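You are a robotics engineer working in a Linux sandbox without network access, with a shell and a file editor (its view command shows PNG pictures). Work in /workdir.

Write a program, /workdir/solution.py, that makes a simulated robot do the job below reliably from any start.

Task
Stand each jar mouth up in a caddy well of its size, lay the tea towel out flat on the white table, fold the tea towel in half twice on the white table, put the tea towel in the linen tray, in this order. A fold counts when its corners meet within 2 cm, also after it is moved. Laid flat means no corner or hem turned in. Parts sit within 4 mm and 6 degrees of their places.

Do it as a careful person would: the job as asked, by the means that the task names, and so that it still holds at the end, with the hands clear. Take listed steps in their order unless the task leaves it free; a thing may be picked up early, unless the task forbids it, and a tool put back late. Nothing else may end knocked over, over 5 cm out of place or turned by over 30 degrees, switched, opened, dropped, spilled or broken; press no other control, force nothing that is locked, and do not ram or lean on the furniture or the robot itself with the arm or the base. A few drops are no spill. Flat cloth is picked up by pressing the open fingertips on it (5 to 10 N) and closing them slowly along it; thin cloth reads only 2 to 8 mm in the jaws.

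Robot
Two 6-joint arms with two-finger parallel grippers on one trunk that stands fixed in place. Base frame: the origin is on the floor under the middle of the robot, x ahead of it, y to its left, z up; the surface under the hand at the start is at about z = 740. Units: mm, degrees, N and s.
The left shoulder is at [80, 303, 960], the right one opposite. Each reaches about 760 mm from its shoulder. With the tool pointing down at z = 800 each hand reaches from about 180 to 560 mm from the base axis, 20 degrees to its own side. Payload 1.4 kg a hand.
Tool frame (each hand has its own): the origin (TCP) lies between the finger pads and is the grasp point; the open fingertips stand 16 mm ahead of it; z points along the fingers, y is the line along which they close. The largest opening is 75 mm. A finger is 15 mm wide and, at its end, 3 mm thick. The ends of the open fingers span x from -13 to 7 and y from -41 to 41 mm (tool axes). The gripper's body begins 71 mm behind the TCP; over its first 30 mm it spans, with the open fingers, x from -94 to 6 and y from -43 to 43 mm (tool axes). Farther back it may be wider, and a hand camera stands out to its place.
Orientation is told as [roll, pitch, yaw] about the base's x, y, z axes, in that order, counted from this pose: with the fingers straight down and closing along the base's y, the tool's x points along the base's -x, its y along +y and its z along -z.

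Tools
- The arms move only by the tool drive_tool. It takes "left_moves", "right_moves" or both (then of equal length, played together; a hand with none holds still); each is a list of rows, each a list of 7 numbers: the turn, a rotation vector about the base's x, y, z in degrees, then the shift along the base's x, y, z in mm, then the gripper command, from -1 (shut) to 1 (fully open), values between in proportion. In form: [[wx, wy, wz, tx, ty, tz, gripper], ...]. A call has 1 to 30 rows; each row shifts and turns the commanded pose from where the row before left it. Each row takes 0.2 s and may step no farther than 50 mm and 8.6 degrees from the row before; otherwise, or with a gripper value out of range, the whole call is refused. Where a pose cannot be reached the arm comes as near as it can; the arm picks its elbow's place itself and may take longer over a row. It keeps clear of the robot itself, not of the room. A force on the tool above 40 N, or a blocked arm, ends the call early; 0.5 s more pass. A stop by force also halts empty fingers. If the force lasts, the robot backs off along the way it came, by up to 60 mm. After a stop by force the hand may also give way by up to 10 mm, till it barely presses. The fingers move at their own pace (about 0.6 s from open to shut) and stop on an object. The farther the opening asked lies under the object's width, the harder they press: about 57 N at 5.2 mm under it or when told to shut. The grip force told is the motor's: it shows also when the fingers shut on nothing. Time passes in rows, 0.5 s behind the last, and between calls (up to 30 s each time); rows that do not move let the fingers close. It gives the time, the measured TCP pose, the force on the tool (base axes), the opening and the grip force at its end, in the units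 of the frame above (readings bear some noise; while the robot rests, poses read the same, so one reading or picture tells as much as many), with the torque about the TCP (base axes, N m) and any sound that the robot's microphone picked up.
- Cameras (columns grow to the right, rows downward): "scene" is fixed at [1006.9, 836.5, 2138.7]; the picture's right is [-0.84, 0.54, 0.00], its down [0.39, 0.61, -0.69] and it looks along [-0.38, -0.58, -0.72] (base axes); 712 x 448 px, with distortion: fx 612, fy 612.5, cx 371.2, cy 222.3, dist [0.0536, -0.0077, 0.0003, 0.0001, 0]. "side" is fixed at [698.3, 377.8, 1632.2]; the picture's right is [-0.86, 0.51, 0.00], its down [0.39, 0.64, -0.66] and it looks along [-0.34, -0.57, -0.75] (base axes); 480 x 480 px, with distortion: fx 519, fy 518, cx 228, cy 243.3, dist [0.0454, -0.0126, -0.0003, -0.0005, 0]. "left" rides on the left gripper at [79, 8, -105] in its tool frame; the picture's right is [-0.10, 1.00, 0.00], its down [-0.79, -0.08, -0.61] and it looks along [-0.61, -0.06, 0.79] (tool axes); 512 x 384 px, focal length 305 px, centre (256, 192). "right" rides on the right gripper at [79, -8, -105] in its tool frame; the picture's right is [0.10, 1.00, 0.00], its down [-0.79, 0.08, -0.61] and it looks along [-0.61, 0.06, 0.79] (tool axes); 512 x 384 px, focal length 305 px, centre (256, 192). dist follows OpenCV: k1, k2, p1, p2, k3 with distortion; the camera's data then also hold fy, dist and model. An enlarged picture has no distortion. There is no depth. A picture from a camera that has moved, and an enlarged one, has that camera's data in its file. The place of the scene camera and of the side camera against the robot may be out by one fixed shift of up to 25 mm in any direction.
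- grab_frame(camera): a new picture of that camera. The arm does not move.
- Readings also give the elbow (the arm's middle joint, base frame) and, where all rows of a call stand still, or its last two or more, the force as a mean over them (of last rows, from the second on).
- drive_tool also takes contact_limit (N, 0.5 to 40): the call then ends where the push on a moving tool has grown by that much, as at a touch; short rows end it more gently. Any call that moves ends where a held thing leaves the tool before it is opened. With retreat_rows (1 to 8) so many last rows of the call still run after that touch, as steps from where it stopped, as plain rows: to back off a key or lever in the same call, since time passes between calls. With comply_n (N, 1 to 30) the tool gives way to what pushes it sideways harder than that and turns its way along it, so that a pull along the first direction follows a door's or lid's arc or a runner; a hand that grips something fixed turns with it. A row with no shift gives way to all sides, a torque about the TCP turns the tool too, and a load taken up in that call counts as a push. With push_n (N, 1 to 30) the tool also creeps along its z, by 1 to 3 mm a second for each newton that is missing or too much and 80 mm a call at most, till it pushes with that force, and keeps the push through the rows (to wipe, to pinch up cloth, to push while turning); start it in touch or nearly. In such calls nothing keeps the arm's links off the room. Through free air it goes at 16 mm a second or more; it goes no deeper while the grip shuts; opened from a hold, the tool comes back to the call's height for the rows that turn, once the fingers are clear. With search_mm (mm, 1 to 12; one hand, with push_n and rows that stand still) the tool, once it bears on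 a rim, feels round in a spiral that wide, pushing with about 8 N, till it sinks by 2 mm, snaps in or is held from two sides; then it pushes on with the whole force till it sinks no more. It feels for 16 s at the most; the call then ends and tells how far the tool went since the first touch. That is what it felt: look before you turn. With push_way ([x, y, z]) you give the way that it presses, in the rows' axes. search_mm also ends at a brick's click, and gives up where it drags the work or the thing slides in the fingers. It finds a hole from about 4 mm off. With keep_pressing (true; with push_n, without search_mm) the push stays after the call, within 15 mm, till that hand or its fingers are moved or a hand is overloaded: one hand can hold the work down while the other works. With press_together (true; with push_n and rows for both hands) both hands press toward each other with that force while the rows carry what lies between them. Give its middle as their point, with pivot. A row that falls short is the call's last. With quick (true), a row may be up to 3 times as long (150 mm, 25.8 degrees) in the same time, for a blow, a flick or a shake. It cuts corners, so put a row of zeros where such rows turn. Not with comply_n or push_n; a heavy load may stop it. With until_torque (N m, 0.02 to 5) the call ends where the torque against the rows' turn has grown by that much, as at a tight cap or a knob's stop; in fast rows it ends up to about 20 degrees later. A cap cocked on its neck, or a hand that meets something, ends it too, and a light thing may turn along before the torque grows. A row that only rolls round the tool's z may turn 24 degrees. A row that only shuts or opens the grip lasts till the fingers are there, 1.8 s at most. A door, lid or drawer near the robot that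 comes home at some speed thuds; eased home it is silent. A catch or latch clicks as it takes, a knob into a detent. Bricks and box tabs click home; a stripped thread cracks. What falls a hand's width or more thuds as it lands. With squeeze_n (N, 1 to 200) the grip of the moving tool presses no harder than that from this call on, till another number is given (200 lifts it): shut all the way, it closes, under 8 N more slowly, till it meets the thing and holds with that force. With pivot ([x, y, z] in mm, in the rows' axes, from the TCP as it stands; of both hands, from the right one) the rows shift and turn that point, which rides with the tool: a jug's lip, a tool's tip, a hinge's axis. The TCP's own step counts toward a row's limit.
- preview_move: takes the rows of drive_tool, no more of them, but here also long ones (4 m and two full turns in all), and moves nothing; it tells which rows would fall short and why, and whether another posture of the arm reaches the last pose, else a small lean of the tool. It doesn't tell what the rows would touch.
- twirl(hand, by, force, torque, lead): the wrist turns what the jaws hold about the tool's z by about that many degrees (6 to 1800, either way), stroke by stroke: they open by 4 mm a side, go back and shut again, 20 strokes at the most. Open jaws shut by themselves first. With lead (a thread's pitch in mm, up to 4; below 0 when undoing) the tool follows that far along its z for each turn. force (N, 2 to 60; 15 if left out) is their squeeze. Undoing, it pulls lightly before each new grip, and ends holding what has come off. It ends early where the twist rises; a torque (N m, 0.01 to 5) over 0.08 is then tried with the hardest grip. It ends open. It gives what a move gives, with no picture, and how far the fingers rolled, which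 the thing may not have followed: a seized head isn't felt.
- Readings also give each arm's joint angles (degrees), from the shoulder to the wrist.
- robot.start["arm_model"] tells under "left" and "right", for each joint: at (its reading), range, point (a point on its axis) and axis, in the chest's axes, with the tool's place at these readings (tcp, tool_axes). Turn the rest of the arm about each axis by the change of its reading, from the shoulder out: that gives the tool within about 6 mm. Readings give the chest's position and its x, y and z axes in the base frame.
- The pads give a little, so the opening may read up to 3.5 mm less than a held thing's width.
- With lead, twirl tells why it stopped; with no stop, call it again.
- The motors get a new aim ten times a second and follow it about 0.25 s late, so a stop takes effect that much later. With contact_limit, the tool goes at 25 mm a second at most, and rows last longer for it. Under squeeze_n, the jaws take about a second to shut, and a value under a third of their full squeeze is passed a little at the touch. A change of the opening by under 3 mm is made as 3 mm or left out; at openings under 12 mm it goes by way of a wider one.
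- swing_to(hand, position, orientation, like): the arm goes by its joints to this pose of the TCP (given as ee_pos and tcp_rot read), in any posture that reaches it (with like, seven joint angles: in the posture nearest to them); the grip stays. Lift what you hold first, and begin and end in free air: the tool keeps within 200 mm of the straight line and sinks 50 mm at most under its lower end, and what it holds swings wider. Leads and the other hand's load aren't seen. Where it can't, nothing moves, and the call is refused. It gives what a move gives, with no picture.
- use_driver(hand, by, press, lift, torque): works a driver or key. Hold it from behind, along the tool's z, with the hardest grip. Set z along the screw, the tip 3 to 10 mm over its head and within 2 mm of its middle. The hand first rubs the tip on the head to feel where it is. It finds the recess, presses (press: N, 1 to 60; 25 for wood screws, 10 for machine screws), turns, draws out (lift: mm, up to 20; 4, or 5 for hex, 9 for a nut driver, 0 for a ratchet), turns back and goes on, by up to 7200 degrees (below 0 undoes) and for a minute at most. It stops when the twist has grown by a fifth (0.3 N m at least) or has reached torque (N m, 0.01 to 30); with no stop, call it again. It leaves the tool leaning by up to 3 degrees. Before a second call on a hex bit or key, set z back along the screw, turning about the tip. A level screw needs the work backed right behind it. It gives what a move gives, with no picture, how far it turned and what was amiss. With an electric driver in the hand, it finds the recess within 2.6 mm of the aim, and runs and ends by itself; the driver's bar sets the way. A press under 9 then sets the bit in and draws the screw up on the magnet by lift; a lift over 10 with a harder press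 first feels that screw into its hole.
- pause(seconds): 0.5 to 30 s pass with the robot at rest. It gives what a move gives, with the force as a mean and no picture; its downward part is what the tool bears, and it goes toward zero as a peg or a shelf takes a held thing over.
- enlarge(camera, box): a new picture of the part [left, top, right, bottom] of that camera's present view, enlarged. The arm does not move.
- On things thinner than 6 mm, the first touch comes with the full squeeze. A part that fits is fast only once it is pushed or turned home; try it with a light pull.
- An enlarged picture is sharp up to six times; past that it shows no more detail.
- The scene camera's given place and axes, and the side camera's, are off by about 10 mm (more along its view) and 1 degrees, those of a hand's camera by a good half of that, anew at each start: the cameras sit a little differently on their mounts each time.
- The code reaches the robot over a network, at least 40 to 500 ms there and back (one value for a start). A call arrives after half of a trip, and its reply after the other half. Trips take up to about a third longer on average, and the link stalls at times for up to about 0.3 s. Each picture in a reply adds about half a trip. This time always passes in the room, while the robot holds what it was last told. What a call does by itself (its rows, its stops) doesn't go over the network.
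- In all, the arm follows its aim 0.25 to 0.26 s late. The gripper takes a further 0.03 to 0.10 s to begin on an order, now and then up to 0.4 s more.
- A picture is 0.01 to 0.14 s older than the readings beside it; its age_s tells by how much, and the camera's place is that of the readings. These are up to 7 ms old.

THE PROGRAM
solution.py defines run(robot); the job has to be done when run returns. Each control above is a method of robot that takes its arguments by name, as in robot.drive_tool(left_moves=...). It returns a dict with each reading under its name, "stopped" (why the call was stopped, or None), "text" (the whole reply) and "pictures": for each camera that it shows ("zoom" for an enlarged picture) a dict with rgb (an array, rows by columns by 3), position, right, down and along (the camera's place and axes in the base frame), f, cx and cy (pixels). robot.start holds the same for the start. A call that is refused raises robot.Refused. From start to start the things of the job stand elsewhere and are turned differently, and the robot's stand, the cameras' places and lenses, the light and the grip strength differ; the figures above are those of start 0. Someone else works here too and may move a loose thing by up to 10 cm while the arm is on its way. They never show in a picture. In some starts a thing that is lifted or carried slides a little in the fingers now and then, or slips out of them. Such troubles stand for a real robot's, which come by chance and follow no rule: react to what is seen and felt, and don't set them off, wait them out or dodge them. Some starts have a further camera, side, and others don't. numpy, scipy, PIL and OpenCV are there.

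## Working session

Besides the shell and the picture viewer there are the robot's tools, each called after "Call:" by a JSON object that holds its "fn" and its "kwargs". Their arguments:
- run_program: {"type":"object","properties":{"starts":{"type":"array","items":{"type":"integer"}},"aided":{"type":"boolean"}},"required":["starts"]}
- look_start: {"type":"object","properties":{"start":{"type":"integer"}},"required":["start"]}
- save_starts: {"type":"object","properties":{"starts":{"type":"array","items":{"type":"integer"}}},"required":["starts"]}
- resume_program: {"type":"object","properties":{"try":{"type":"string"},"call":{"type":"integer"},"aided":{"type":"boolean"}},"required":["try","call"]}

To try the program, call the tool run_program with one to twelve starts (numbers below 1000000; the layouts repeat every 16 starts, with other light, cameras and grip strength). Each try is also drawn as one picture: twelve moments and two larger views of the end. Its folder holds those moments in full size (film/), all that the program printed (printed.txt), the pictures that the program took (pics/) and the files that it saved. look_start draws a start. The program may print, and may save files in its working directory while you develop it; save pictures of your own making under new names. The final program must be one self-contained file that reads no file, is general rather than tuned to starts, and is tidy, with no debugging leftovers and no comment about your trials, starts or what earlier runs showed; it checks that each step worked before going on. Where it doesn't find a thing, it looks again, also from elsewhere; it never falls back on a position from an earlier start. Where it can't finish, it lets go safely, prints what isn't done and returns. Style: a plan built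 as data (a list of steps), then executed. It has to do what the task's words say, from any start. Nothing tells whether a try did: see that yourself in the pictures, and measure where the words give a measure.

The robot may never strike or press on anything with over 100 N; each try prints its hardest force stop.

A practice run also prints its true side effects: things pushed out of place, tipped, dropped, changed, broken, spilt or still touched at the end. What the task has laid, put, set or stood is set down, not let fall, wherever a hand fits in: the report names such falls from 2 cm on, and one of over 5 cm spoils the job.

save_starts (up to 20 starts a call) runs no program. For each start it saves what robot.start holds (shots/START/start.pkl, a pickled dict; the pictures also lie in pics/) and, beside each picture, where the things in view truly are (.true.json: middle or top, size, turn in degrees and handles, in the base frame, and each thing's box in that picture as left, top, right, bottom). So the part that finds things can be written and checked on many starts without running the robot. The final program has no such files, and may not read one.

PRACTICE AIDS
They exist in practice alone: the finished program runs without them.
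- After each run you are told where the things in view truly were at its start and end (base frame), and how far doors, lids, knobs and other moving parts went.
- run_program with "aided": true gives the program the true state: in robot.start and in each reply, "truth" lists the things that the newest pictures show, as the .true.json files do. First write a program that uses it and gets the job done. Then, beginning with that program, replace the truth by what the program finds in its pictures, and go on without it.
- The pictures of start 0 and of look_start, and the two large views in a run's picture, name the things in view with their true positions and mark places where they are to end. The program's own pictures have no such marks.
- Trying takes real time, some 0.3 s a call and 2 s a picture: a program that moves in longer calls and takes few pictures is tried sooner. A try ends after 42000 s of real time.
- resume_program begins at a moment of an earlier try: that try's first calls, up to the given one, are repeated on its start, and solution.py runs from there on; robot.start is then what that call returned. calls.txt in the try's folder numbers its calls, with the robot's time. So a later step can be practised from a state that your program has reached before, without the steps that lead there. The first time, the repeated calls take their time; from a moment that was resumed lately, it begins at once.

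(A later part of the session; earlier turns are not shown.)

```bash
cd /workdir/dev && python3 -c "
from vis0 import *
for s,pts in ((2,[(523,335),(669,328),(453,84),(523,353)]),(1,[(120,246),(220,264),(220,283)]),(4,[(138,210),(236,236),(236,254)]),(7,[(583,333),(588,361)]),(13,[(397,141),(465,113)])):
    c=Cam(pickle.load(open(f'../shots/{s}/start.pkl','rb'))['pictures']['scene']); print(s,c.at(pts,893)[:,:2].round().tolist(),c.at(pts[-1],843))
"
cd ../src; cat > 35_calib.py <<'E'
# ------------------------------------------------------------------------------------- calibration

CADDY_HALF, CADDY_TOP = np.array([143.0, 40.0]), TABLE_Z + 34
WELL_PLACES, WELL_RADII = np.array([-110.0, -48.0, 23.0, 101.0]), np.array([22.0, 22.0, 29.0, 29.0])
TABLE_HALF = np.array([455.0, 280.0])
TRAY_HALF, TRAY_TOP, TRAY_FLOOR = np.array([127.5, 107.5]), TABLE_Z + 25, TABLE_Z + 4

OFFSET_SPREAD = np.array([1.5, 0.7, 0.9, 2.0, 2.5, 5.0]) * DEG
MOUNT_SPREAD = np.array([4, 4, 5, 0.4 * DEG, 0.4 * DEG, 0.4 * DEG])
STAND_SPREAD = np.array([20, 20, 25, 1.5 * DEG, 1.5 * DEG, 1.5 * DEG])
JOINT_SCATTER = np.array([0.08, 0.08, 0.1, 0.15, 0.12, 0.12]) * DEG


@dataclass
class Outline:
    """A level edge of a thing, in its own axes; the colour mix falls off along the normals."""
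    points: np.ndarray
    normals: np.ndarray
    mix: tuple
    is_rim: bool = False


def rectangle_outline(half, z, step, mix, inset=4.0, is_rim=False):
    points, normals = [], []
    for axis, sign in itertools.product((0, 1), (-1, 1)):
        for t in np.arange(inset - half[1 - axis], half[1 - axis] - inset, step):
            points.append(np.roll([sign * half[axis], t], axis))
            normals.append(np.roll([sign, 0], axis))
    return Outline(at_height(points, z), at_height(normals, 0.0), mix, is_rim)


def well_outline():
    ring = heading(np.arange(0, 2 * np.pi, np.pi / 16))
    points = [radius * ring + [x, 0, CADDY_TOP] for x, radius in zip(WELL_PLACES, WELL_RADII)]
    return Outline(np.vstack(points), np.vstack([-ring] * 4), (1, 0, 0))


class Landmark:
    """A rigid, oblong thing of known shape; `place` is its x, y and heading."""

    def __init__(self, place, half, top, outlines):
        self.place, self.half, self.top, self.outlines = np.array(place, float), half, top, outlines

    @classmethod
    def caddy(cls, place):
        edge = rectangle_outline(CADDY_HALF, CADDY_TOP, 7, (1, 0, -0.6))
        return cls(place, CADDY_HALF, CADDY_TOP, [well_outline(), edge])

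    @classmethod
    def table(cls, place):
        return cls(place, TABLE_HALF, TABLE_Z, [rectangle_outline(TABLE_HALF, TABLE_Z, 14, (0, 0.4, 0.6))])

    @classmethod
    def tray(cls, place):
        rim = rectangle_outline(TRAY_HALF, TRAY_TOP, 7, (0.3, 0.4, 0.3), inset=18, is_rim=True)
        return cls(place, TRAY_HALF, TRAY_TOP, [rim])

    @property
    def axes(self):
        return turn_about(2, self.place[2])

    @property
    def middle(self):
        return at_height(self.place, self.top)

    @property
    def corners(self):
        return self.to_room(at_height(self.half * [[1, 1], [-1, 1], [-1, -1], [1, -1]], self.top))

    def to_room(self, points):
        return points @ self.axes.T + at_height(self.place, 0.0)

    def to_own(self, points):
        return (points - at_height(self.place, 0.0)) @ self.axes

    def outside(self, points):
        """How far points lie outside the footprint; below 0 inside it."""
        beyond = abs(self.to_own(at_height(points, 0.0))[..., :2]) - self.half
        return norm(np.maximum(beyond, 0)) + np.minimum(beyond.max(axis=-1), 0)


def solve_pose(view, points, pixels, across, tolerance):
    """Shifts a view's pose till points fall on their edges. Returns the weighted system and misses."""
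    firmness = np.diag(1 / np.array([40, 40, 40, 8 * DEG, 8 * DEG, 8 * DEG]) ** 2) * 10
    for step in range(5):
        local = (points - view.position) @ view.axes
        lever = across * view.focal / local[:, 2:]
        pull = at_height(lever, -(lever * local[:, :2]).sum(1) / local[:, 2]) @ view.axes.T
        misses = ((view.project(points) - pixels) * across).sum(axis=1)
        system = np.column_stack([-pull, np.cross(pull, points - view.position), misses])
        system /= np.sqrt(1 + (misses / tolerance) ** 2)[:, None]
        if step < 4:
            slopes = system[:, :6]
            change = -np.linalg.solve(slopes.T @ slopes + firmness, slopes.T @ system[:, 6])
            view.position, view.axes = view.position + change[:3], from_rotvec(change[3:]) @ view.axes
    return system, misses


def match_outline(view, landmark, reach):
    """The camera's pose in a landmark's axes and the root of its information matrix, or None."""
    picture = blur(view.rgb, 0.9)
    picture[view.unhidden() == 0] = np.nan
    images = [picture @ np.float32(outline.mix) for outline in landmark.outlines]
    fine = max(0.5, 0.25 * view.scale(landmark.middle))
    for span in np.geomspace(max(reach, 4 * fine), 4 * fine, 5):
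        found, shown = [], 0
        for outline, image in zip(landmark.outlines, images):
            points, normals = landmark.to_room(outline.points), outline.normals @ landmark.axes.T
            if outline.is_rim:
                normals = normals * np.sign(((view.position - points) * normals).sum(1))[:, None]
            pixels, across, strength = view.find_edges(image, points, normals, span)
            found.append(np.hstack([points, pixels, across])[strength > 3.5])
            shown += np.isfinite(sample(image, view.project(points))).sum()
        found = np.vstack(found)
        if len(found) < 25:
            return None
        system, misses = solve_pose(view, found[:, :3], found[:, 3:5], found[:, 5:], span / 4)
    good = (abs(misses) < 2 * fine).sum()
    if good < max(25, 0.45 * shown):
        return None
    root = np.linalg.qr(system, mode="r")[:6] / (0.6 * fine * np.sqrt(good / 15))
    return landmark, landmark.to_own(view.position), landmark.axes.T @ view.axes, root


class Calibration:
    """Fits joint offsets, camera mounts and the landmarks' places to all sightings so far."""

    def __init__(self, arms, cameras):
        self.unknowns = [(arm.offset, OFFSET_SPREAD) for arm in arms]
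        self.unknowns += [(arm.mount_error, MOUNT_SPREAD) for arm in arms]
        self.unknowns += [(camera.error, STAND_SPREAD) for camera in cameras if not camera.arm]
        self.sightings, self.fingertips = [], {}
        self.solve()

    def add_landmark(self, landmark):
        self.unknowns.append((landmark.place, None))
        return landmark

    def spread_over(self, *blocks):
        """A Jacobian over all unknowns, from pairs of an unknown and its block."""
        height = len(blocks[0][1])
        return np.hstack([sum((block for owner, block in blocks if owner is values),
                              np.zeros((height, len(values)))) for values, _ in self.unknowns])

    def slopes(self, camera, posture, landmark):
        """How a camera's pose against a landmark changes with the unknowns, and with joint scatter."""
        position, axes = camera.pose(*posture)
        slide = np.zeros((6, 3))
        slide[:2, :2], slide[:3, 2], slide[5, 2] = np.eye(2), np.cross(UP, position - landmark.middle), 1
        if not camera.arm:
            blocks, scatter = [(camera.error, block_diag(axes, axes))], np.zeros((6, 6))
        else:
            joints = camera.arm.to_true(*posture)
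            swing, tool = camera.arm.jacobian(joints, position), camera.arm.forward(joints)[1]
            blocks = [(camera.arm.offset, swing), (camera.arm.mount_error, block_diag(tool, tool))]
            scatter = swing * JOINT_SCATTER
        return self.spread_over((landmark.place, -slide), *blocks), scatter

    def sighting_system(self, camera, posture, matches):
        position, axes = camera.pose(*posture)
        rows, scatters = [], []
        for landmark, seen_from, seen_axes, root in matches:
            gap = np.concatenate([position - landmark.to_room(seen_from),
                                  to_rotvec(axes @ (landmark.axes @ seen_axes).T)])
            slopes, scatter = self.slopes(camera, posture, landmark)
            rows.append(np.column_stack([root[:, :6] @ slopes, root[:, :6] @ gap + root[:, 6]]))
            scatters.append(root[:, :6] @ scatter)
        scatter = np.vstack(scatters)
        return np.linalg.solve(np.linalg.cholesky(np.eye(len(scatter)) + scatter @ scatter.T),
                               np.vstack(rows))

    def fingertip_system(self, camera, pixels):
        arm, nudge = camera.arm, 1e-4

        def predicted():
            return camera.pixels(SEEN_FINGERTIPS, arm.camera_in_tool()).ravel()

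        now, slopes = predicted(), np.zeros((4, 6))
        for i in range(6):
            arm.mount_error[i] += nudge
            slopes[:, i] = (predicted() - now) / nudge
            arm.mount_error[i] -= nudge
        return np.column_stack([self.spread_over((arm.mount_error, slopes)), now - pixels.ravel()])

    def solve(self):
        firmness = np.concatenate([[1e-6, 1e-6, 1e-2] if spread is None else spread ** -2.0
                                   for _, spread in self.unknowns])
        for tolerance in (300, 30, 6, 3, 3):
            drift = np.concatenate([values * (spread is not None) for values, spread in self.unknowns])
            systems = [self.sighting_system(*sighting) for sighting in self.sightings]
            systems += [self.fingertip_system(*item) for item in self.fingertips.items()]
            system = np.vstack(systems + [np.zeros((1, len(drift) + 1))])
            system /= np.sqrt(1 + (system[:, -1:] / tolerance) ** 2)
            slopes, self.misses = system[:, :-1], system[:, -1]
            self.covariance = np.linalg.inv(slopes.T @ slopes + np.diag(firmness))
            change = -self.covariance @ (slopes.T @ self.misses + firmness * drift)
            for values, _ in self.unknowns:
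                values += change[:len(values)]
                change = change[len(values):]

    def register(self, view, landmarks, reach_mm=8.0):
        """Adds what a view shows of some landmarks; returns those that were recognised."""
        start, matches = (view.position, view.axes), []
        for landmark in landmarks:
            view.position, view.axes = start
            reach = reach_mm * view.focal / norm(landmark.middle - view.position)
            matches.append(match_outline(view, landmark, reach))
        matches = [match for match in matches if match]
        if matches:
            self.sightings.append((view.camera, view.posture, matches))
        view.refresh()
        return [match[0] for match in matches]

    def worth(self, camera, joints, landmark):
        """How much a picture of a landmark, taken from these joint angles, would teach."""
        slopes, _ = self.slopes(camera, (joints - camera.arm.offset, np.zeros(6)), landmark)
        slopes = slopes / np.array([2, 2, 2, 0.3 * DEG, 0.3 * DEG, 0.3 * DEG])[:, None]
        return np.linalg.slogdet(np.eye(6) + slopes @ self.covariance @ slopes.T)[1]


SEEN_FINGERTIPS = np.array([[0.0, -39.0, 16.0], [0.0, 39.0, 16.0]])


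def find_fingertips(camera, views):
    """The pixels of the two open fingertips, which stay dark while the background changes."""
    brightest = blur(np.sort([view.rgb.mean(axis=2, dtype=np.float32) for view in views], 0)[-2:].mean(0), 0.7)
    tips = []
    for expected in camera.pixels(SEEN_FINGERTIPS, camera.arm.camera_in_tool()):
        grid = expected + np.stack(np.meshgrid(*[np.arange(-36, 36, 0.25)] * 2), axis=-1)
        patch = sample(brightest, grid)
        dark = patch < (np.percentile(patch, 3) + np.median(patch)) / 2
        _, labels = cv2.connectedComponents(dark.astype(np.uint8))
        at_foot = labels[-1][dark[-1]]
        if not len(at_foot):
            return None
        finger = grid[labels == np.bincount(at_foot).argmax()]
        top = np.sort(finger[:, 1])[min(20, len(finger) - 1)]
        if top < grid[4, 0, 1]:
            return None
        tips.append([finger[finger[:, 1] < top + 4, 0].mean() + 0.5, top + 0.5])
    return np.array(tips)


E
cat > 40_find.py <<'E'
# ---------------------------------------------------------------------------- finding rigid things

def find_round_holes(view):
    """Middles and radii of dark, wooden, round spots at the height of the caddy's top."""
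    picture = blur(view.rgb, 0.8)
    red, warmth = picture[..., 0].copy(), (picture[..., 0] - picture[..., 2]) / (picture[..., 0] + 10)
    ring, holes = heading(np.arange(0, 2 * np.pi, 0.4)), []
    for level in range(40, 235, 10):
        contours, _ = cv2.findContours((red < level).astype(np.uint8), cv2.RETR_LIST, cv2.CHAIN_APPROX_NONE)
        for contour in contours:
            if not 24 <= len(contour) <= 900:
                continue
            outline = view.on_plane(contour[:, 0], CADDY_TOP)[:, :2]
            if not 30 < np.ptp(outline, axis=0).max() < 100:
                continue
            middle, (short, long), angle = cv2.fitEllipse(outline.astype(np.float32))
            if not (30 < short < 85 and long < 1.4 * short):
                continue
            roughness = norm((outline - middle) @ turn_about(2, angle * DEG)[:2, :2] / [short, long]).std() * 2
            middle, radius = at_height(middle, CADDY_TOP), (short + long) / 4
            inner, outer = (view.project(middle + k * radius * ring) for k in (0.6, 1.22))
            if (roughness < 0.06 and np.median(sample(red, inner, 255)) < level
                    and np.median(sample(warmth, outer, 0)) > 0.2):
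                holes.append((roughness, middle, radius))
    kept = []
    for _, middle, radius in sorted(holes, key=lambda hole: hole[0]):
        if all(norm(middle - other) > 25 for other, _ in kept):
            kept.append((middle, radius))
    return kept[:8]


def find_caddy(view):
    """The caddy's place as the view shows it, with the wells it was told by; or None."""
    holes, best = find_round_holes(view), None
    for first, last in itertools.permutations(range(len(holes)), 2):
        for i, j in ((0, 3), (0, 2), (1, 3)):
            step = (holes[last][0] - holes[first][0]) / (WELL_PLACES[j] - WELL_PLACES[i])
            scale, origin = norm(step), holes[first][0] - WELL_PLACES[i] * step
            wells, score = {}, -abs(np.log(scale))
            for well, (x, size) in enumerate(zip(WELL_PLACES, WELL_RADII)):
                for middle, radius in holes:
                    misfit = norm(middle - origin - x * step) / 6 + abs(radius / scale - size) / 5
                    if misfit < 1.3:
                        wells[well], score = middle, score + 2 - misfit
            if 0.75 < scale < 1.33 and len(wells) >= 3 and (best is None or score > best[0]):
                best = (score, [origin[0], origin[1], bearing(step)], wells)
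    return best and best[1:]


def align_to_wells(view, caddy, wells):
    """Shifts a view's pose till the caddy's wells lie where they were seen."""
    pixels = view.project(np.array(list(wells.values())))
    points = caddy.to_room(np.array([[WELL_PLACES[well], 0, CADDY_TOP] for well in wells]))
    solve_pose(view, points.repeat(2, 0), pixels.repeat(2, 0), np.tile(np.eye(2), (len(wells), 1)), 100)


class Grid:
    """A level square of cells, onto which pictures are mapped as if seen from above."""

    def __init__(self, middle, half, cell):
        self.cell, self.origin = cell, np.asarray(middle, float)[:2] - half
        steps = np.arange(0, 2 * half + cell / 2, cell)
        self.points = self.origin + np.stack(np.meshgrid(steps, steps), axis=-1)

    def map(self, view, image, z, outside=0.0):
        return sample(image, view.project(at_height(self.points, z)), outside)

    def to_room(self, cells):
        return self.origin + self.cell * np.asarray(cells, float)

    def to_cells(self, points):
        return (np.asarray(points)[..., :2] - self.origin) / self.cell


E
cat > 45_room.py <<'E'
# ---------------------------------------------------------------------------------------- the room

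TRUNK_HALF, TRUNK_TOP, TRUNK_BOTTOM = np.array([130.0, 420.0]), 895.0, 835.0
FINGER_COUNT = 2 * len(FINGER_BALLS)
SAFE_RADIUS, SAFE_HEIGHT = 490.0, TABLE_Z + 105


def outside_prism(beside, above):
    """Distance from an upright prism, given the distances beside and above it."""
    return np.hypot(np.maximum(beside, 0), np.maximum(above, 0)) + np.minimum(np.maximum(beside, above), 0)


class Room:
    """What is known to stand around the robot."""

    def __init__(self):
        self.table = self.tray = self.caddy = self.jars = None

    def before_wall(self, points):
        """How far points lie short of the wall, which runs along the table's far edge."""
        away = self.table.axes[:, 1] * np.sign(self.table.axes[:, 1] @ self.table.middle)
        return TABLE_HALF[1] - (points - self.table.middle) @ away

    def free_space(self, points, ignore=()):
        """Distance from points to the nearest thing, the table's top aside."""
        height = points[..., 2]
        beside = abs(points[..., :2]) - TRUNK_HALF
        gaps = [outside_prism(outside_prism(beside[..., 0], beside[..., 1]),
                              np.maximum(height - TRUNK_TOP, TRUNK_BOTTOM - height)),
                norm(points[..., :2]) - 70]
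        if self.table:
            gaps.append(self.before_wall(points) - 10)
        for box in (self.caddy, self.tray):
            if box and box not in ignore:
                gaps.append(outside_prism(box.outside(points), height - box.top))
        if self.jars is None:
            gaps.append(height - SAFE_HEIGHT)
        for jar in self.jars or ():
            if jar not in ignore:
                gaps.append(outside_prism(norm(points[..., :2] - jar.foot[:2]) - jar.kind.radius,
                                          height - jar.top))
        return np.min(gaps, axis=0)

    def clearance(self, arm, joints, opening=FULL_OPENING, ignore=()):
        """Distance from an arm to the nearest thing; its fingertips may touch the table."""
        centres, radii = arm.balls(joints, opening)
        over_table = centres[..., 2] - TABLE_Z + np.where(radii < 6, 25, 0)
        gaps = np.minimum(self.free_space(centres, ignore), over_table)
        if not self.table:
            gaps = np.minimum(gaps, SAFE_RADIUS - norm((centres - arm.base)[..., :2]))
        return (gaps - radii).min(axis=-1)


def gap_between(arm, joints, other, other_joints, openings=(FULL_OPENING, FULL_OPENING)):
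    """Distance between the two arms."""
    (mine, my_radii), (theirs, their_radii) = arm.balls(joints, openings[0]), other.balls(other_joints, openings[1])
    squares = ((mine ** 2).sum(-1)[..., :, None] + (theirs ** 2).sum(-1)[..., None, :]
               - 2 * mine @ np.swapaxes(theirs, -1, -2))
    return (np.sqrt(np.maximum(squares, 0)) - my_radii[:, None] - their_radii).min(axis=(-1, -2))


E
cat > 50_station.py <<'E'
# -------------------------------------------------------------------------- getting about, looking

FOLDED = np.array([0, -35, 115, 75, 0, 0]) * DEG
CLEAR_ROWS = 150


class Station:
    """The robot at its table: safe travel, pictures and the calibration."""

    def __init__(self, robot):
        self.rig, self.room = Rig(robot), Room()
        self.arms = self.rig.arms
        hands = {arm.name: arm for arm in self.arms}
        self.cameras = {name: Camera(name, picture, hands.get(name))
                        for name, picture in robot.start["pictures"].items()}
        self.fixed = [camera for camera in self.cameras.values() if not camera.arm]
        self.calibration = Calibration(self.arms, self.cameras.values())
        self.random = np.random.default_rng(0)

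    def clearance(self, arm, joints, opening=FULL_OPENING, ignore=()):
        """Distance from an arm to the room and to the other arm as it stands."""
        other = self.rig.other(arm)
        return np.minimum(self.room.clearance(arm, joints, opening, ignore),
                          gap_between(arm, joints, other, other.joints, (opening, other.width)) - 5)

    def route(self, arm, goal, ignore=()):
        """A joint path to the goal that keeps clear, by way of raised postures if need be."""
        start, opening = arm.joints, max(arm.opening, arm.width)
        ends = self.clearance(arm, np.array([start, goal]), opening, ignore)

        def detours(q):
            position, tool = arm.forward(q)
            poses = [position + 50 * UP, position + 110 * UP, position - 70 * tool[:, 2] + 40 * UP]
            postures = [q] + [arm.inverse(p, tool) for p in poses]
            postures += [q - np.array([0, lift, 0, 0, 0, 0]) * DEG for lift in (15, 30)]
            postures.append(np.concatenate([q[:1], FOLDED[1:]]))
            return [p for p in postures if p is q or arm.slack(p) > 0]

        def length(vias):
            return abs(np.diff([start, *vias, goal], axis=0)).max(axis=1).sum()

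        for vias in sorted(itertools.product(detours(start), detours(goal)), key=length):
            legs = zip((start, *vias), (*vias, goal))
            path = np.vstack([np.linspace(a, b, int(abs(b - a).max() / (2.5 * DEG)) + 2) for a, b in legs])
            way = np.concatenate([[0], np.cumsum(norm(np.diff(arm.forward(path)[0], axis=0)))])
            needed = np.minimum(22, np.minimum(ends[0] + 0.1 * way, ends[1] + 0.1 * (way[-1] - way)) - 3)
            if (self.clearance(arm, path, opening, ignore) > needed).all():
                return path
        raise Trouble(f"the {arm.name} arm has no clear way")

    def travel(self, arm, goal, ignore=(), speed=1.0, rest=1):
        if abs(goal - arm.joints).max() > 1.5 * DEG:
            self.rig.follow({arm: self.route(arm, goal, ignore)}, speed, rest=rest)

    def parking(self, arm):
        """A folded posture, turned away from the other arm."""
        return FOLDED + np.array([55 * arm.side, 0, 0, 0, 0, 0]) * DEG

    def park(self, *arms):
        for arm in arms or self.arms:
            self.travel(arm, self.parking(arm))

    def look(self, camera, around=None):
        """A new view; with points `around`, enlarged to what holds them, or None if they are out of sight."""
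        if around is not None:
            pixels = camera.pixels(around, camera.pose())
            low, high = (np.clip(edge, 0, camera.size).astype(int) for edge in (pixels.min(0), pixels.max(0)))
            if (high - low).min() < 12:
                return None
            if (camera.size / (high - low)).min() > 1.3:
                reply = self.rig.call("enlarge", camera=camera.name, box=[*low.tolist(), *high.tolist()])
                return View(camera, reply["pictures"]["zoom"], self.arms)
        return View(camera, self.rig.call("grab_frame", camera=camera.name)["pictures"][camera.name], self.arms)

    def viewpoints(self, arm, points, count=4000, twist=100 * DEG, margin=15):
        """Random clear postures from which the hand's camera sees all the points past its fingers."""
        camera, target = self.cameras[arm.name], points.mean(axis=0)
        joints = self.random.uniform([-0.9, -0.9, 0.7, 0, -twist / 3, -twist], [0.9, 1.2, 2.6, 1.45, twist / 3, twist],
                                     (10 * count, 6))
        joints[:, 0] += bearing(target - arm.base)
        pixels = camera.pixels(points, arm.camera(joints))
        beside = abs(pixels[..., 0] - camera.centre[0])
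        lowest = CLEAR_ROWS + np.where(beside < 55, 120, np.maximum(beside - 110, 0))
        seen = (beside < camera.centre[0] - margin) & (pixels[..., 1] > margin) & (pixels[..., 1] < lowest)
        joints = joints[seen.all(axis=1) & (arm.slack(joints) > 0)][:400]
        return joints[self.clearance(arm, joints) > 28]


def surroundings(points, margin, rise=0.0):
    """The corners of boxes around points, for choosing what to enlarge."""
    steps = np.array(list(itertools.product((-margin, margin), (-margin, margin), (0, rise))))
    return (np.reshape(points, (-1, 1, 3)) + steps).reshape(-1, 3)


E
cat > 55_survey.py <<'E'
# ------------------------------------------------------------------------- getting to know the room

def sight_caddy(station, view):
    """Registers the caddy in a view whose pose may still be far out; tells whether it was seen."""
    room, calibration = station.room, station.calibration
    found = view and find_caddy(view)
    if found:
        room.caddy = room.caddy or calibration.add_landmark(Landmark.caddy(found[0]))
        align_to_wells(view, room.caddy, found[1])
    if not (found and calibration.register(view, [room.caddy], reach_mm=7)):
        return False
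    calibration.solve()
    return True


def search_caddy(station):
    """Sweeps the hands' cameras over the table till one shows the caddy."""
    for pitch, swivel, arm in itertools.product((75, 55), (0, -35, 35, 70, -70), station.arms):
        posture = np.array([swivel * arm.side, -35, 110, pitch, 0, 0]) * DEG
        if station.clearance(arm, posture) > 25:
            station.travel(arm, posture)
            if sight_caddy(station, station.look(station.cameras[arm.name])):
                return arm
    raise Trouble("the caddy is not in sight")


def calibrate_arm(station, arm, wanted=5):
    """Shows the caddy to a hand's camera from the postures that tell most about the arm."""
    camera, calibration, views, seen = station.cameras[arm.name], station.calibration, [], 0
    for _ in range(2 * wanted + 2):
        caddy = station.room.caddy
        wells = caddy.to_room(np.array([[x, y, CADDY_TOP] for x in (-135, 135) for y in (-25, 25)]))
        postures = station.viewpoints(arm, wells, margin=15 if seen else 35)[:60]
        if not len(postures):
            continue
        station.travel(arm, max(postures, key=lambda q: calibration.worth(camera, q, caddy)
                                - 0.4 * abs(q - arm.joints).max()), rest=2)
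        views.append(station.look(camera))
        view = views[-1]
        if view.scale(caddy.middle) < 0.62:
            view = station.look(camera, surroundings(caddy.corners, 25 if seen > 1 else 70))
        seen += sight_caddy(station, view)
        if seen == wanted:
            break
    tips = find_fingertips(camera, views) if len(views) > 2 else None
    if tips is not None:
        calibration.fingertips[camera] = tips
        calibration.solve()
    if seen < 3:
        raise Trouble(f"the {arm.name} camera did not make out the caddy often enough")
    return views


def calibrate(station):
    first = search_caddy(station)
    views = []
    for arm in (first, station.rig.other(first)):
        station.park(station.rig.other(arm))
        views += calibrate_arm(station, arm)
    station.park()
    for camera in list(station.fixed):
        sight_caddy(station, station.look(camera, surroundings(station.room.caddy.corners, 130)))
        if not sight_caddy(station, station.look(camera, surroundings(station.room.caddy.corners, 30))):
            station.fixed.remove(camera)
    return views


E
cd ..; cat > build.py <<'E'
import glob,sys
s=''.join(open(f).read() for f in sorted(glob.glob('/workdir/src/*.py'))).rstrip()+'\n'
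open('/workdir/dev/sol.py','w').write(s)
if len(sys.argv)>1:
    s+='\n\n'+open('/workdir/dev/harness.py').read()+'\n'+open('/workdir/dev/'+sys.argv[1]).read()
open('/workdir/solution.py','w').write(s)
compile(s,'solution.py','exec'); print(len(s.split('\n')),'lines')
E
cat > dev/harness.py <<'E'
import sys,os,time,pickle,traceback,resource
np.set_printoptions(precision=2,suppress=True,linewidth=200)
class Spy:
    def __init__(s,robot):
        s.robot=robot; s.start=robot.start; s.Refused=robot.Refused; s.t0=time.time(); s.n=0; s.time=0; s.truth=robot.start.get('truth')
        s.f=open('log.pk','wb'); s.note('start',{},robot.start)
    def note(s,name,k,r):
        r=dict(r); r['pictures']={c:dict(p,rgb=cv2.imencode('.png',p['rgb'],[cv2.IMWRITE_PNG_COMPRESSION,1])[1]) for c,p in r.get('pictures',{}).items()}
        pickle.dump((name,k,r),s.f); s.f.flush()
    def __getattr__(s,name):
        def call(**k):
            r=getattr(s.robot,name)(**k); s.n+=1; s.time=r.get('time',s.time); s.truth=r.get('truth') or s.truth; s.last=r
            s.note(name,k,r); return r
        return call
    def thing(s,n): return [t for t in s.truth or [] if n in t['name']]
def say(*a):
    print('[%d %.0fs r%.0f c%.0f]'%(SPY.n,SPY.time,time.time()-SPY.t0,time.process_time()),*a,flush=True)
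def startno(): return int(os.getcwd().split('start')[-1].split('_')[0])
def trace(name,show=lambda r,*a,**k:r,owner=None):
    f=getattr(owner,name) if owner else globals()[name]
    def g(*a,**k):
        try: r=f(*a,**k)
        except Trouble as e: say(name,'TROUBLE',e); raise
        t=show(r,*a,**k)
        if t is not ...: say(name,t)
        return r
    if owner: setattr(owner,name,g)
    else: globals()[name]=g
real_run=globals().get('run')
def run(robot):
    global SPY
    SPY=Spy(robot); sys.stdout=open('out.txt','w')
    try: experiment(SPY)
    except Exception: print(traceback.format_exc())
    say('END maxrss',resource.getrusage(resource.RUSAGE_SELF).ru_maxrss//1024)
E
cat > dev/x_calib.py <<'E'
def experiment(robot):
    st=Station(robot)
    trace('sight_caddy',lambda r,s,v:(r,v and v.camera.name,v and round(v.focal),s.room.caddy and s.room.caddy.place/[1,1,DEG],round(s.calibration.misses.std(),2)))
    trace('follow',lambda r,s,paths,*a,**k:[(m.name,(p[-1]-m.joints)/DEG,round(norm(m.forward(p[-1])[0]-m.pose[0]),1),m.friction) for m,p in paths.items()],Rig)
    views=calibrate(st)
    for a in st.arms: say(a.name,a.offset/DEG,a.mount_error[:3],a.mount_error[3:]/DEG,st.calibration.fingertips.get(st.cameras[a.name]))
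    say(robot.start['truth'][0])
    fixed=[st.look(c) for c in st.cameras.values() if not c.arm]
    sweep=[]
    for arm in st.arms:
        for sw in (35,0,-35,-70):
            st.travel(arm,np.array([sw*arm.side,-20,90,80,0,0])*DEG,rest=2); sweep.append(st.look(st.cameras[arm.name]))
        for d in ([10,0,0],[0,3,0],[-3,0,0],[0,0,-20],[2,-2,0]):
            p,R=arm.pose; g=arm.inverse(p+d,R); n=robot.n; st.rig.follow({arm:[g]}); st.rig.settle({arm:g},0.7); say('settle',robot.n-n,arm.pose[0]-p-d)
        fixed.append(st.look(st.cameras['scene']))
        st.park(arm)
    st.rig.robot=None
    dump((st,views,fixed,sweep),'state.pk')
def dump(obj,name):
    import types
    m=types.ModuleType('sol'); sys.modules['sol']=m
    for k,v in list(globals().items()):
        if isinstance(v,type) and v.__module__ in('<run_path>','__main__','sol'): v.__module__='sol'; setattr(m,k,v)
    pickle.dump(obj,open(name,'wb'))
E
sed -n '/^def dump/,$p' dev/x_calib.py >> dev/harness.py; sed -i '/^def dump/,$d' dev/x_calib.py
cat > dev/fake.py <<'E'
"""Smoke test: a kinematic stand-in robot that draws only the caddy."""
import sys,os,runpy,pickle,numpy as np,cv2
sys.path.insert(0,'/workdir/dev'); import sol,truth
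from scipy.spatial.transform import Rotation
class R:
    class Refused(Exception): pass
    def __init__(s,n):
        s.start=pickle.load(open(f'/workdir/shots/{n}/start.pkl','rb')); s.start['truth']=truth.things(n); s.r={k:v for k,v in s.start.items() if k!='pictures'}
        s.arms={h:sol.Arm(h,s.r) for h in('left','right')}; s.pose={h:a.forward(a.read) for h,a in s.arms.items()}
        c=s.start['truth'][0]; s.cad=sol.Landmark.caddy([*c['centre'][:2],np.radians(c['yaw']+90)])
    def drive_tool(s,**k):
        for h in s.arms:
            p,R_=s.pose[h]
            for row in k.get(h+'_moves',[]):
                assert np.linalg.norm(row[:3])<=8.6 and np.linalg.norm(row[3:6])<=50,row
                p=p+row[3:6]; R_=sol.from_rotvec(np.radians(row[:3]))@R_; s.r[h+'_width']=(row[6]+1)*37.5; s.r['time']+=.2
            s.pose[h]=p,R_; s.r[h+'_ee_pos']=p; s.r[h+'_tcp_rot']=Rotation.from_matrix(R_@np.diag([-1,1,-1])).as_euler('xyz',degrees=True)
        return dict(s.r)
    def enlarge(s,camera,box=None):
        P=dict(s.start['pictures'][camera]); H,W=P['rgb'].shape[:2]; P.pop('dist',0)
        if camera in s.arms:
            p,R_=s.pose[camera]; a,b=sol.CAMERA_MOUNT[camera]; P['position']=p+R_@a; P['right'],P['down'],P['along']=(R_@b).T
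        if box:
            z=min(W/(box[2]-box[0]),H/(box[3]-box[1])); P['f']*=z; P['cx']=W/2+(P['cx']-(box[0]+box[2])/2)*z; P['cy']=H/2+(P['cy']-(box[1]+box[3])/2)*z
        im=np.full((H,W,3),200,np.uint8)
        def poly(X,c):
            d=(X-P['position'])@np.array([P['right'],P['down'],P['along']]).T
            if d[:,2].min()>10: cv2.fillPoly(im,[((d[:,:2]/d[:,2:]*P['f']+[P['cx']-.5,P['cy']-.5])*16).astype(np.int32)],c,cv2.LINE_AA,4)
        poly(s.cad.corners,(210,160,90))
        for X in s.cad.outlines[0].points.reshape(4,-1,3): poly(s.cad.to_room(X),(90,70,40))
        P['rgb']=im; return {'pictures':{('zoom' if box else camera):P},'stopped':None}
    grab_frame=enlarge
os.makedirs('/tmp/fake_start'+sys.argv[1],exist_ok=True); os.chdir('/tmp/fake_start'+sys.argv[1])
runpy.run_path('/workdir/solution.py')['run'](R(int(sys.argv[1])))
E
python3 build.py x_calib.py; for s in 2 11 13; do python3 dev/fake.py $s; grep -v "follow\|settle" /tmp/fake_start$s/out.txt | cut -c1-150 | tail -22; done
```

```text
2 [[196.0, 466.0], [-45.0, 464.0], [185.0, -358.0], [204.0, 501.0]] [187.18 464.77 843.  ]
1 [[-45.0, -458.0], [184.0, -441.0], [208.0, -487.0]] [ 179.59 -452.92  843.  ]
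4 [[-42.0, -468.0], [207.0, -459.0], [235.0, -500.0]] [ 200.21 -470.19  843.  ]
7 [[185.0, 436.0], [209.0, 477.0]] [174.27 453.1  843.  ]
13 [[179.0, -384.0], [-30.0, -412.0]] [ -75.96 -471.16  843.  ]
1105 lines
    ~~~~~~~~~~~~~~^^^^^^^^^^^^^^^^^^^^^^^^^^^^^^^^^^^^^^^^^^^^^^^^^^^^^^^^^^^^^^^^^^^^^
                            - 0.4 * abs(q - arm.joints).max()), rest=2)
                            ^^^^^^^^^^^^^^^^^^^^^^^^^^^^^^^^^^^^^^^^^^^
  File "/workdir/solution.py", line 936, in travel
    ~~~~~~~~~~~~~~~^^^^^^^^^^^^^^^^^^^^^^^^^^^^^^^^^^^^^^^^^^^^^^^^^^^^^^^^
  File "/workdir/solution.py", line 1066, in g
    try: r=f(*a,**k)
           ~^^^^^^^^
    self.send(aims)
    ~~~~~~~~~^^^^^^
  File "/workdir/solution.py", line 297, in send
    reply = self.call("drive_tool", **moves, **options)
  File "/workdir/solution.py", line 278, in call
    reply = getattr(self.robot, control)(**arguments)
  File "/workdir/solution.py", line 1056, in call
    r=getattr(s.robot,name)(**k); s.n+=1; s.time=r.get('time',s.time); s.truth=r.get('truth') or s.truth; s.last=r
  File "/workdir/dev/fake.py", line 15, in drive_tool
    assert np.linalg.norm(row[:3])<=8.6 and np.linalg.norm(row[3:6])<=50,row
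           ^^^^^^^^^^^^^^^^^^^^^^^^^^^^^^^^^^^^^^^^^^^^^^^^^^^^^^^^^^^^^
AssertionError: [4.497597646495091, 7.780991513913501, -8.649807499140751, 5.289984757540196, -8.783322399642401, -14.092696077216033, 0.9973333333333

[12 13s r1 c1] END maxrss 133
[4 5s r0 c1] sight_caddy (False, 'right', 305, None, np.float64(0.0))
[6 6s r0 c1] sight_caddy (False, 'left', 305, None, np.float64(0.0))
[8 8s r0 c1] sight_caddy (False, 'right', 305, None, np.float64(0.0))
[10 10s r0 c1] sight_caddy (True, 'left', 305, array([412.92, 702.66,  -8.92]), np.float64(0.4))
[14 17s r1 c1] sight_caddy (True, 'left', 522, array([423.12, 707.24, -10.43]), np.float64(0.67))
[16 23s r1 c1] sight_caddy (True, 'left', 305, array([416.89, 713.91, -10.4 ]), np.float64(0.83))
[18 25s r1 c2] sight_caddy (True, 'left', 305, array([417.7 , 714.26, -10.49]), np.float64(0.92))
[21 27s r1 c2] sight_caddy (True, 'left', 634, array([417.4 , 714.66, -10.66]), np.float64(1.03))
[23 29s r2 c2] sight_caddy (True, 'left', 305, array([418.35, 715.53, -10.8 ]), np.float64(1.09))
[27 35s r2 c3] sight_caddy (True, 'right', 1054, array([424.33, 710.16, -11.66]), np.float64(1.02))
[30 41s r2 c3] sight_caddy (True, 'right', 967, array([426.34, 708.19, -11.95]), np.float64(1.08))
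[33 46s r3 c3] sight_caddy (True, 'right', 1300, array([422.2 , 711.28, -11.32]), np.float64(1.12))
[36 49s r3 c4] sight_caddy (True, 'right', 770, array([420.52, 712.86, -11.07]), np.float64(1.12))
[39 51s r3 c4] sight_caddy (True, 'right', 848, array([420.91, 712.67, -11.14]), np.float64(1.14))
[41 57s r3 c4] sight_caddy (True, 'scene', 883, array([421.26, 712.5 , -11.18]), np.float64(1.09))
[42 57s r3 c4] sight_caddy (True, 'scene', 1434, array([421.2 , 712.54, -11.17]), np.float64(1.06))
[43 57s r4 c4] sight_caddy (True, 'side', 1195, array([420.87, 712.96, -11.13]), np.float64(1.02))
[44 57s r4 c4] sight_caddy (True, 'side', 1965, array([420.69, 713.06, -11.11]), np.float64(1.01))
[44 57s r4 c4] left [-0.35  0.35 -1.12  0.75  0.16 -0.35] [-0.53  2.71 -1.34] [ 0.07  0.21 -0.06] None
[44 57s r4 c4] right [ 0.11  0.33 -1.38  0.48 -0.08 -0.18] [-4.94 -2.8  -1.07] [-0.18  0.36  0.07] None
[44 57s r4 c4] {'name': 'jar caddy', 'centre': [423.0, 720.0, 757.0], 'size': [80.0, 286.0, 34.0], 'yaw': -101.0, 'tilt': 0, 'foot_top_z': [740.0, 774
[116 102s r4 c5] END maxrss 137
    ~~~~~~~~~~~~~~^^^^^^^^^^^^^^^^^^^^^^^^^^^^^^^^^^^^^^^^^^^^^^^^^^^^^^^^^^^^^^^^^^^^^
                            - 0.4 * abs(q - arm.joints).max()), rest=2)
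                            ^^^^^^^^^^^^^^^^^^^^^^^^^^^^^^^^^^^^^^^^^^^
  File "/workdir/solution.py", line 936, in travel
    ~~~~~~~~~~~~~~~^^^^^^^^^^^^^^^^^^^^^^^^^^^^^^^^^^^^^^^^^^^^^^^^^^^^^^^^
  File "/workdir/solution.py", line 1066, in g
    try: r=f(*a,**k)
           ~^^^^^^^^
    self.send(aims)
    ~~~~~~~~~^^^^^^
  File "/workdir/solution.py", line 297, in send
    reply = self.call("drive_tool", **moves, **options)
  File "/workdir/solution.py", line 278, in call
    reply = getattr(self.robot, control)(**arguments)
  File "/workdir/solution.py", line 1056, in call
    r=getattr(s.robot,name)(**k); s.n+=1; s.time=r.get('time',s.time); s.truth=r.get('truth') or s.truth; s.last=r
  File "/workdir/dev/fake.py", line 15, in drive_tool
    assert np.linalg.norm(row[:3])<=8.6 and np.linalg.norm(row[3:6])<=50,row
           ^^^^^^^^^^^^^^^^^^^^^^^^^^^^^^^^^^^^^^^^^^^^^^^^^^^^^^^^^^^^^
AssertionError: [8.531179183381632, -4.428431473715989, 6.718330386293962, 24.516047170889564, 3.5071321729816134, -12.155597085713225, 1.0]

[14 18s r1 c2] END maxrss 134
```

```bash
cd /workdir; ls -la . src dev; wc -l src/*
```

```text
.:
total 96
drwxr-xr-x  9 agent agent  4096 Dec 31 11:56 .
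drwxr-xr-x 22 root  root   4096 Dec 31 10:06 ..
-rw-r--r--  1 agent agent   373 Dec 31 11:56 build.py
drwxr-xr-x  3 agent agent  4096 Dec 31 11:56 dev
drwxr-xr-x  2 agent agent  4096 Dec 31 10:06 pics
drwxr-xr-x 13 agent agent  4096 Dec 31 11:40 runs
drwxr-xr-x 18 agent agent  4096 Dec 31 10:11 shots
-rw-r--r--  1 agent agent 52234 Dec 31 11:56 solution.py
drwxr-xr-x  2 agent agent  4096 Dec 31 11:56 src
drwxr-xr-x  3 agent agent  4096 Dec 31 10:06 start0
drwxr-xr-x  2 agent agent  4096 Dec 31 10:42 view

dev:
total 816
drwxr-xr-x 3 agent agent   4096 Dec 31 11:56 .
drwxr-xr-x 9 agent agent   4096 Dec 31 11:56 ..
drwxr-xr-x 2 agent agent   4096 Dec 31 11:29 __pycache__
-rw-r--r-- 1 agent agent   2289 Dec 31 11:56 fake.py
-rw-r--r-- 1 agent agent   1974 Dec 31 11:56 harness.py
-rw-r--r-- 1 agent agent   1913 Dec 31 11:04 kin.py
-rw-r--r-- 1 agent agent    520 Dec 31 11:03 mont.py
-rw-r--r-- 1 agent agent 720617 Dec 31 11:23 pnp.pkl
-rw-r--r-- 1 agent agent  49079 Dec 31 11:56 sol.py
-rw-r--r-- 1 agent agent    829 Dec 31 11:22 t1.py
-rw-r--r-- 1 agent agent   3402 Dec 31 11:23 t2.py
-rw-r--r-- 1 agent agent   2410 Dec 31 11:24 t3.py
-rw-r--r-- 1 agent agent   2307 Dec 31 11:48 t3b.py
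-rw-r--r-- 1 agent agent    715 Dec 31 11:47 t4.py
-rw-r--r-- 1 agent agent    920 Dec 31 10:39 truth.py
-rw-r--r-- 1 agent agent   2545 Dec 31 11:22 vis0.py
-rw-r--r-- 1 agent agent   1178 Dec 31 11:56 x_calib.py
-rw-r--r-- 1 agent agent   3808 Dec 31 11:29 xbot.py

src:
total 68
drwxr-xr-x 2 agent agent  4096 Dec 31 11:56 .
drwxr-xr-x 9 agent agent  4096 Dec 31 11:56 ..
-rw-r--r-- 1 agent agent  2133 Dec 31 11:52 00_head.py
-rw-r--r-- 1 agent agent  8046 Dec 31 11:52 10_arm.py
-rw-r--r-- 1 agent agent  6321 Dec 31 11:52 20_rig.py
-rw-r--r-- 1 agent agent  6155 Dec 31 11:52 30_view.py
-rw-r--r-- 1 agent agent 11660 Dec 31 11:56 35_calib.py
-rw-r--r-- 1 agent agent  3786 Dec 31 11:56 40_find.py
-rw-r--r-- 1 agent agent  2946 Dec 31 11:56 45_room.py
-rw-r--r-- 1 agent agent  5070 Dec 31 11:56 50_station.py
-rw-r--r-- 1 agent agent  2964 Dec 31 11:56 55_survey.py
   79 src/00_head.py
  169 src/10_arm.py
  129 src/20_rig.py
  128 src/30_view.py
  243 src/35_calib.py
   74 src/40_find.py
   61 src/45_room.py
   94 src/50_station.py
   67 src/55_survey.py
 1044 total
```

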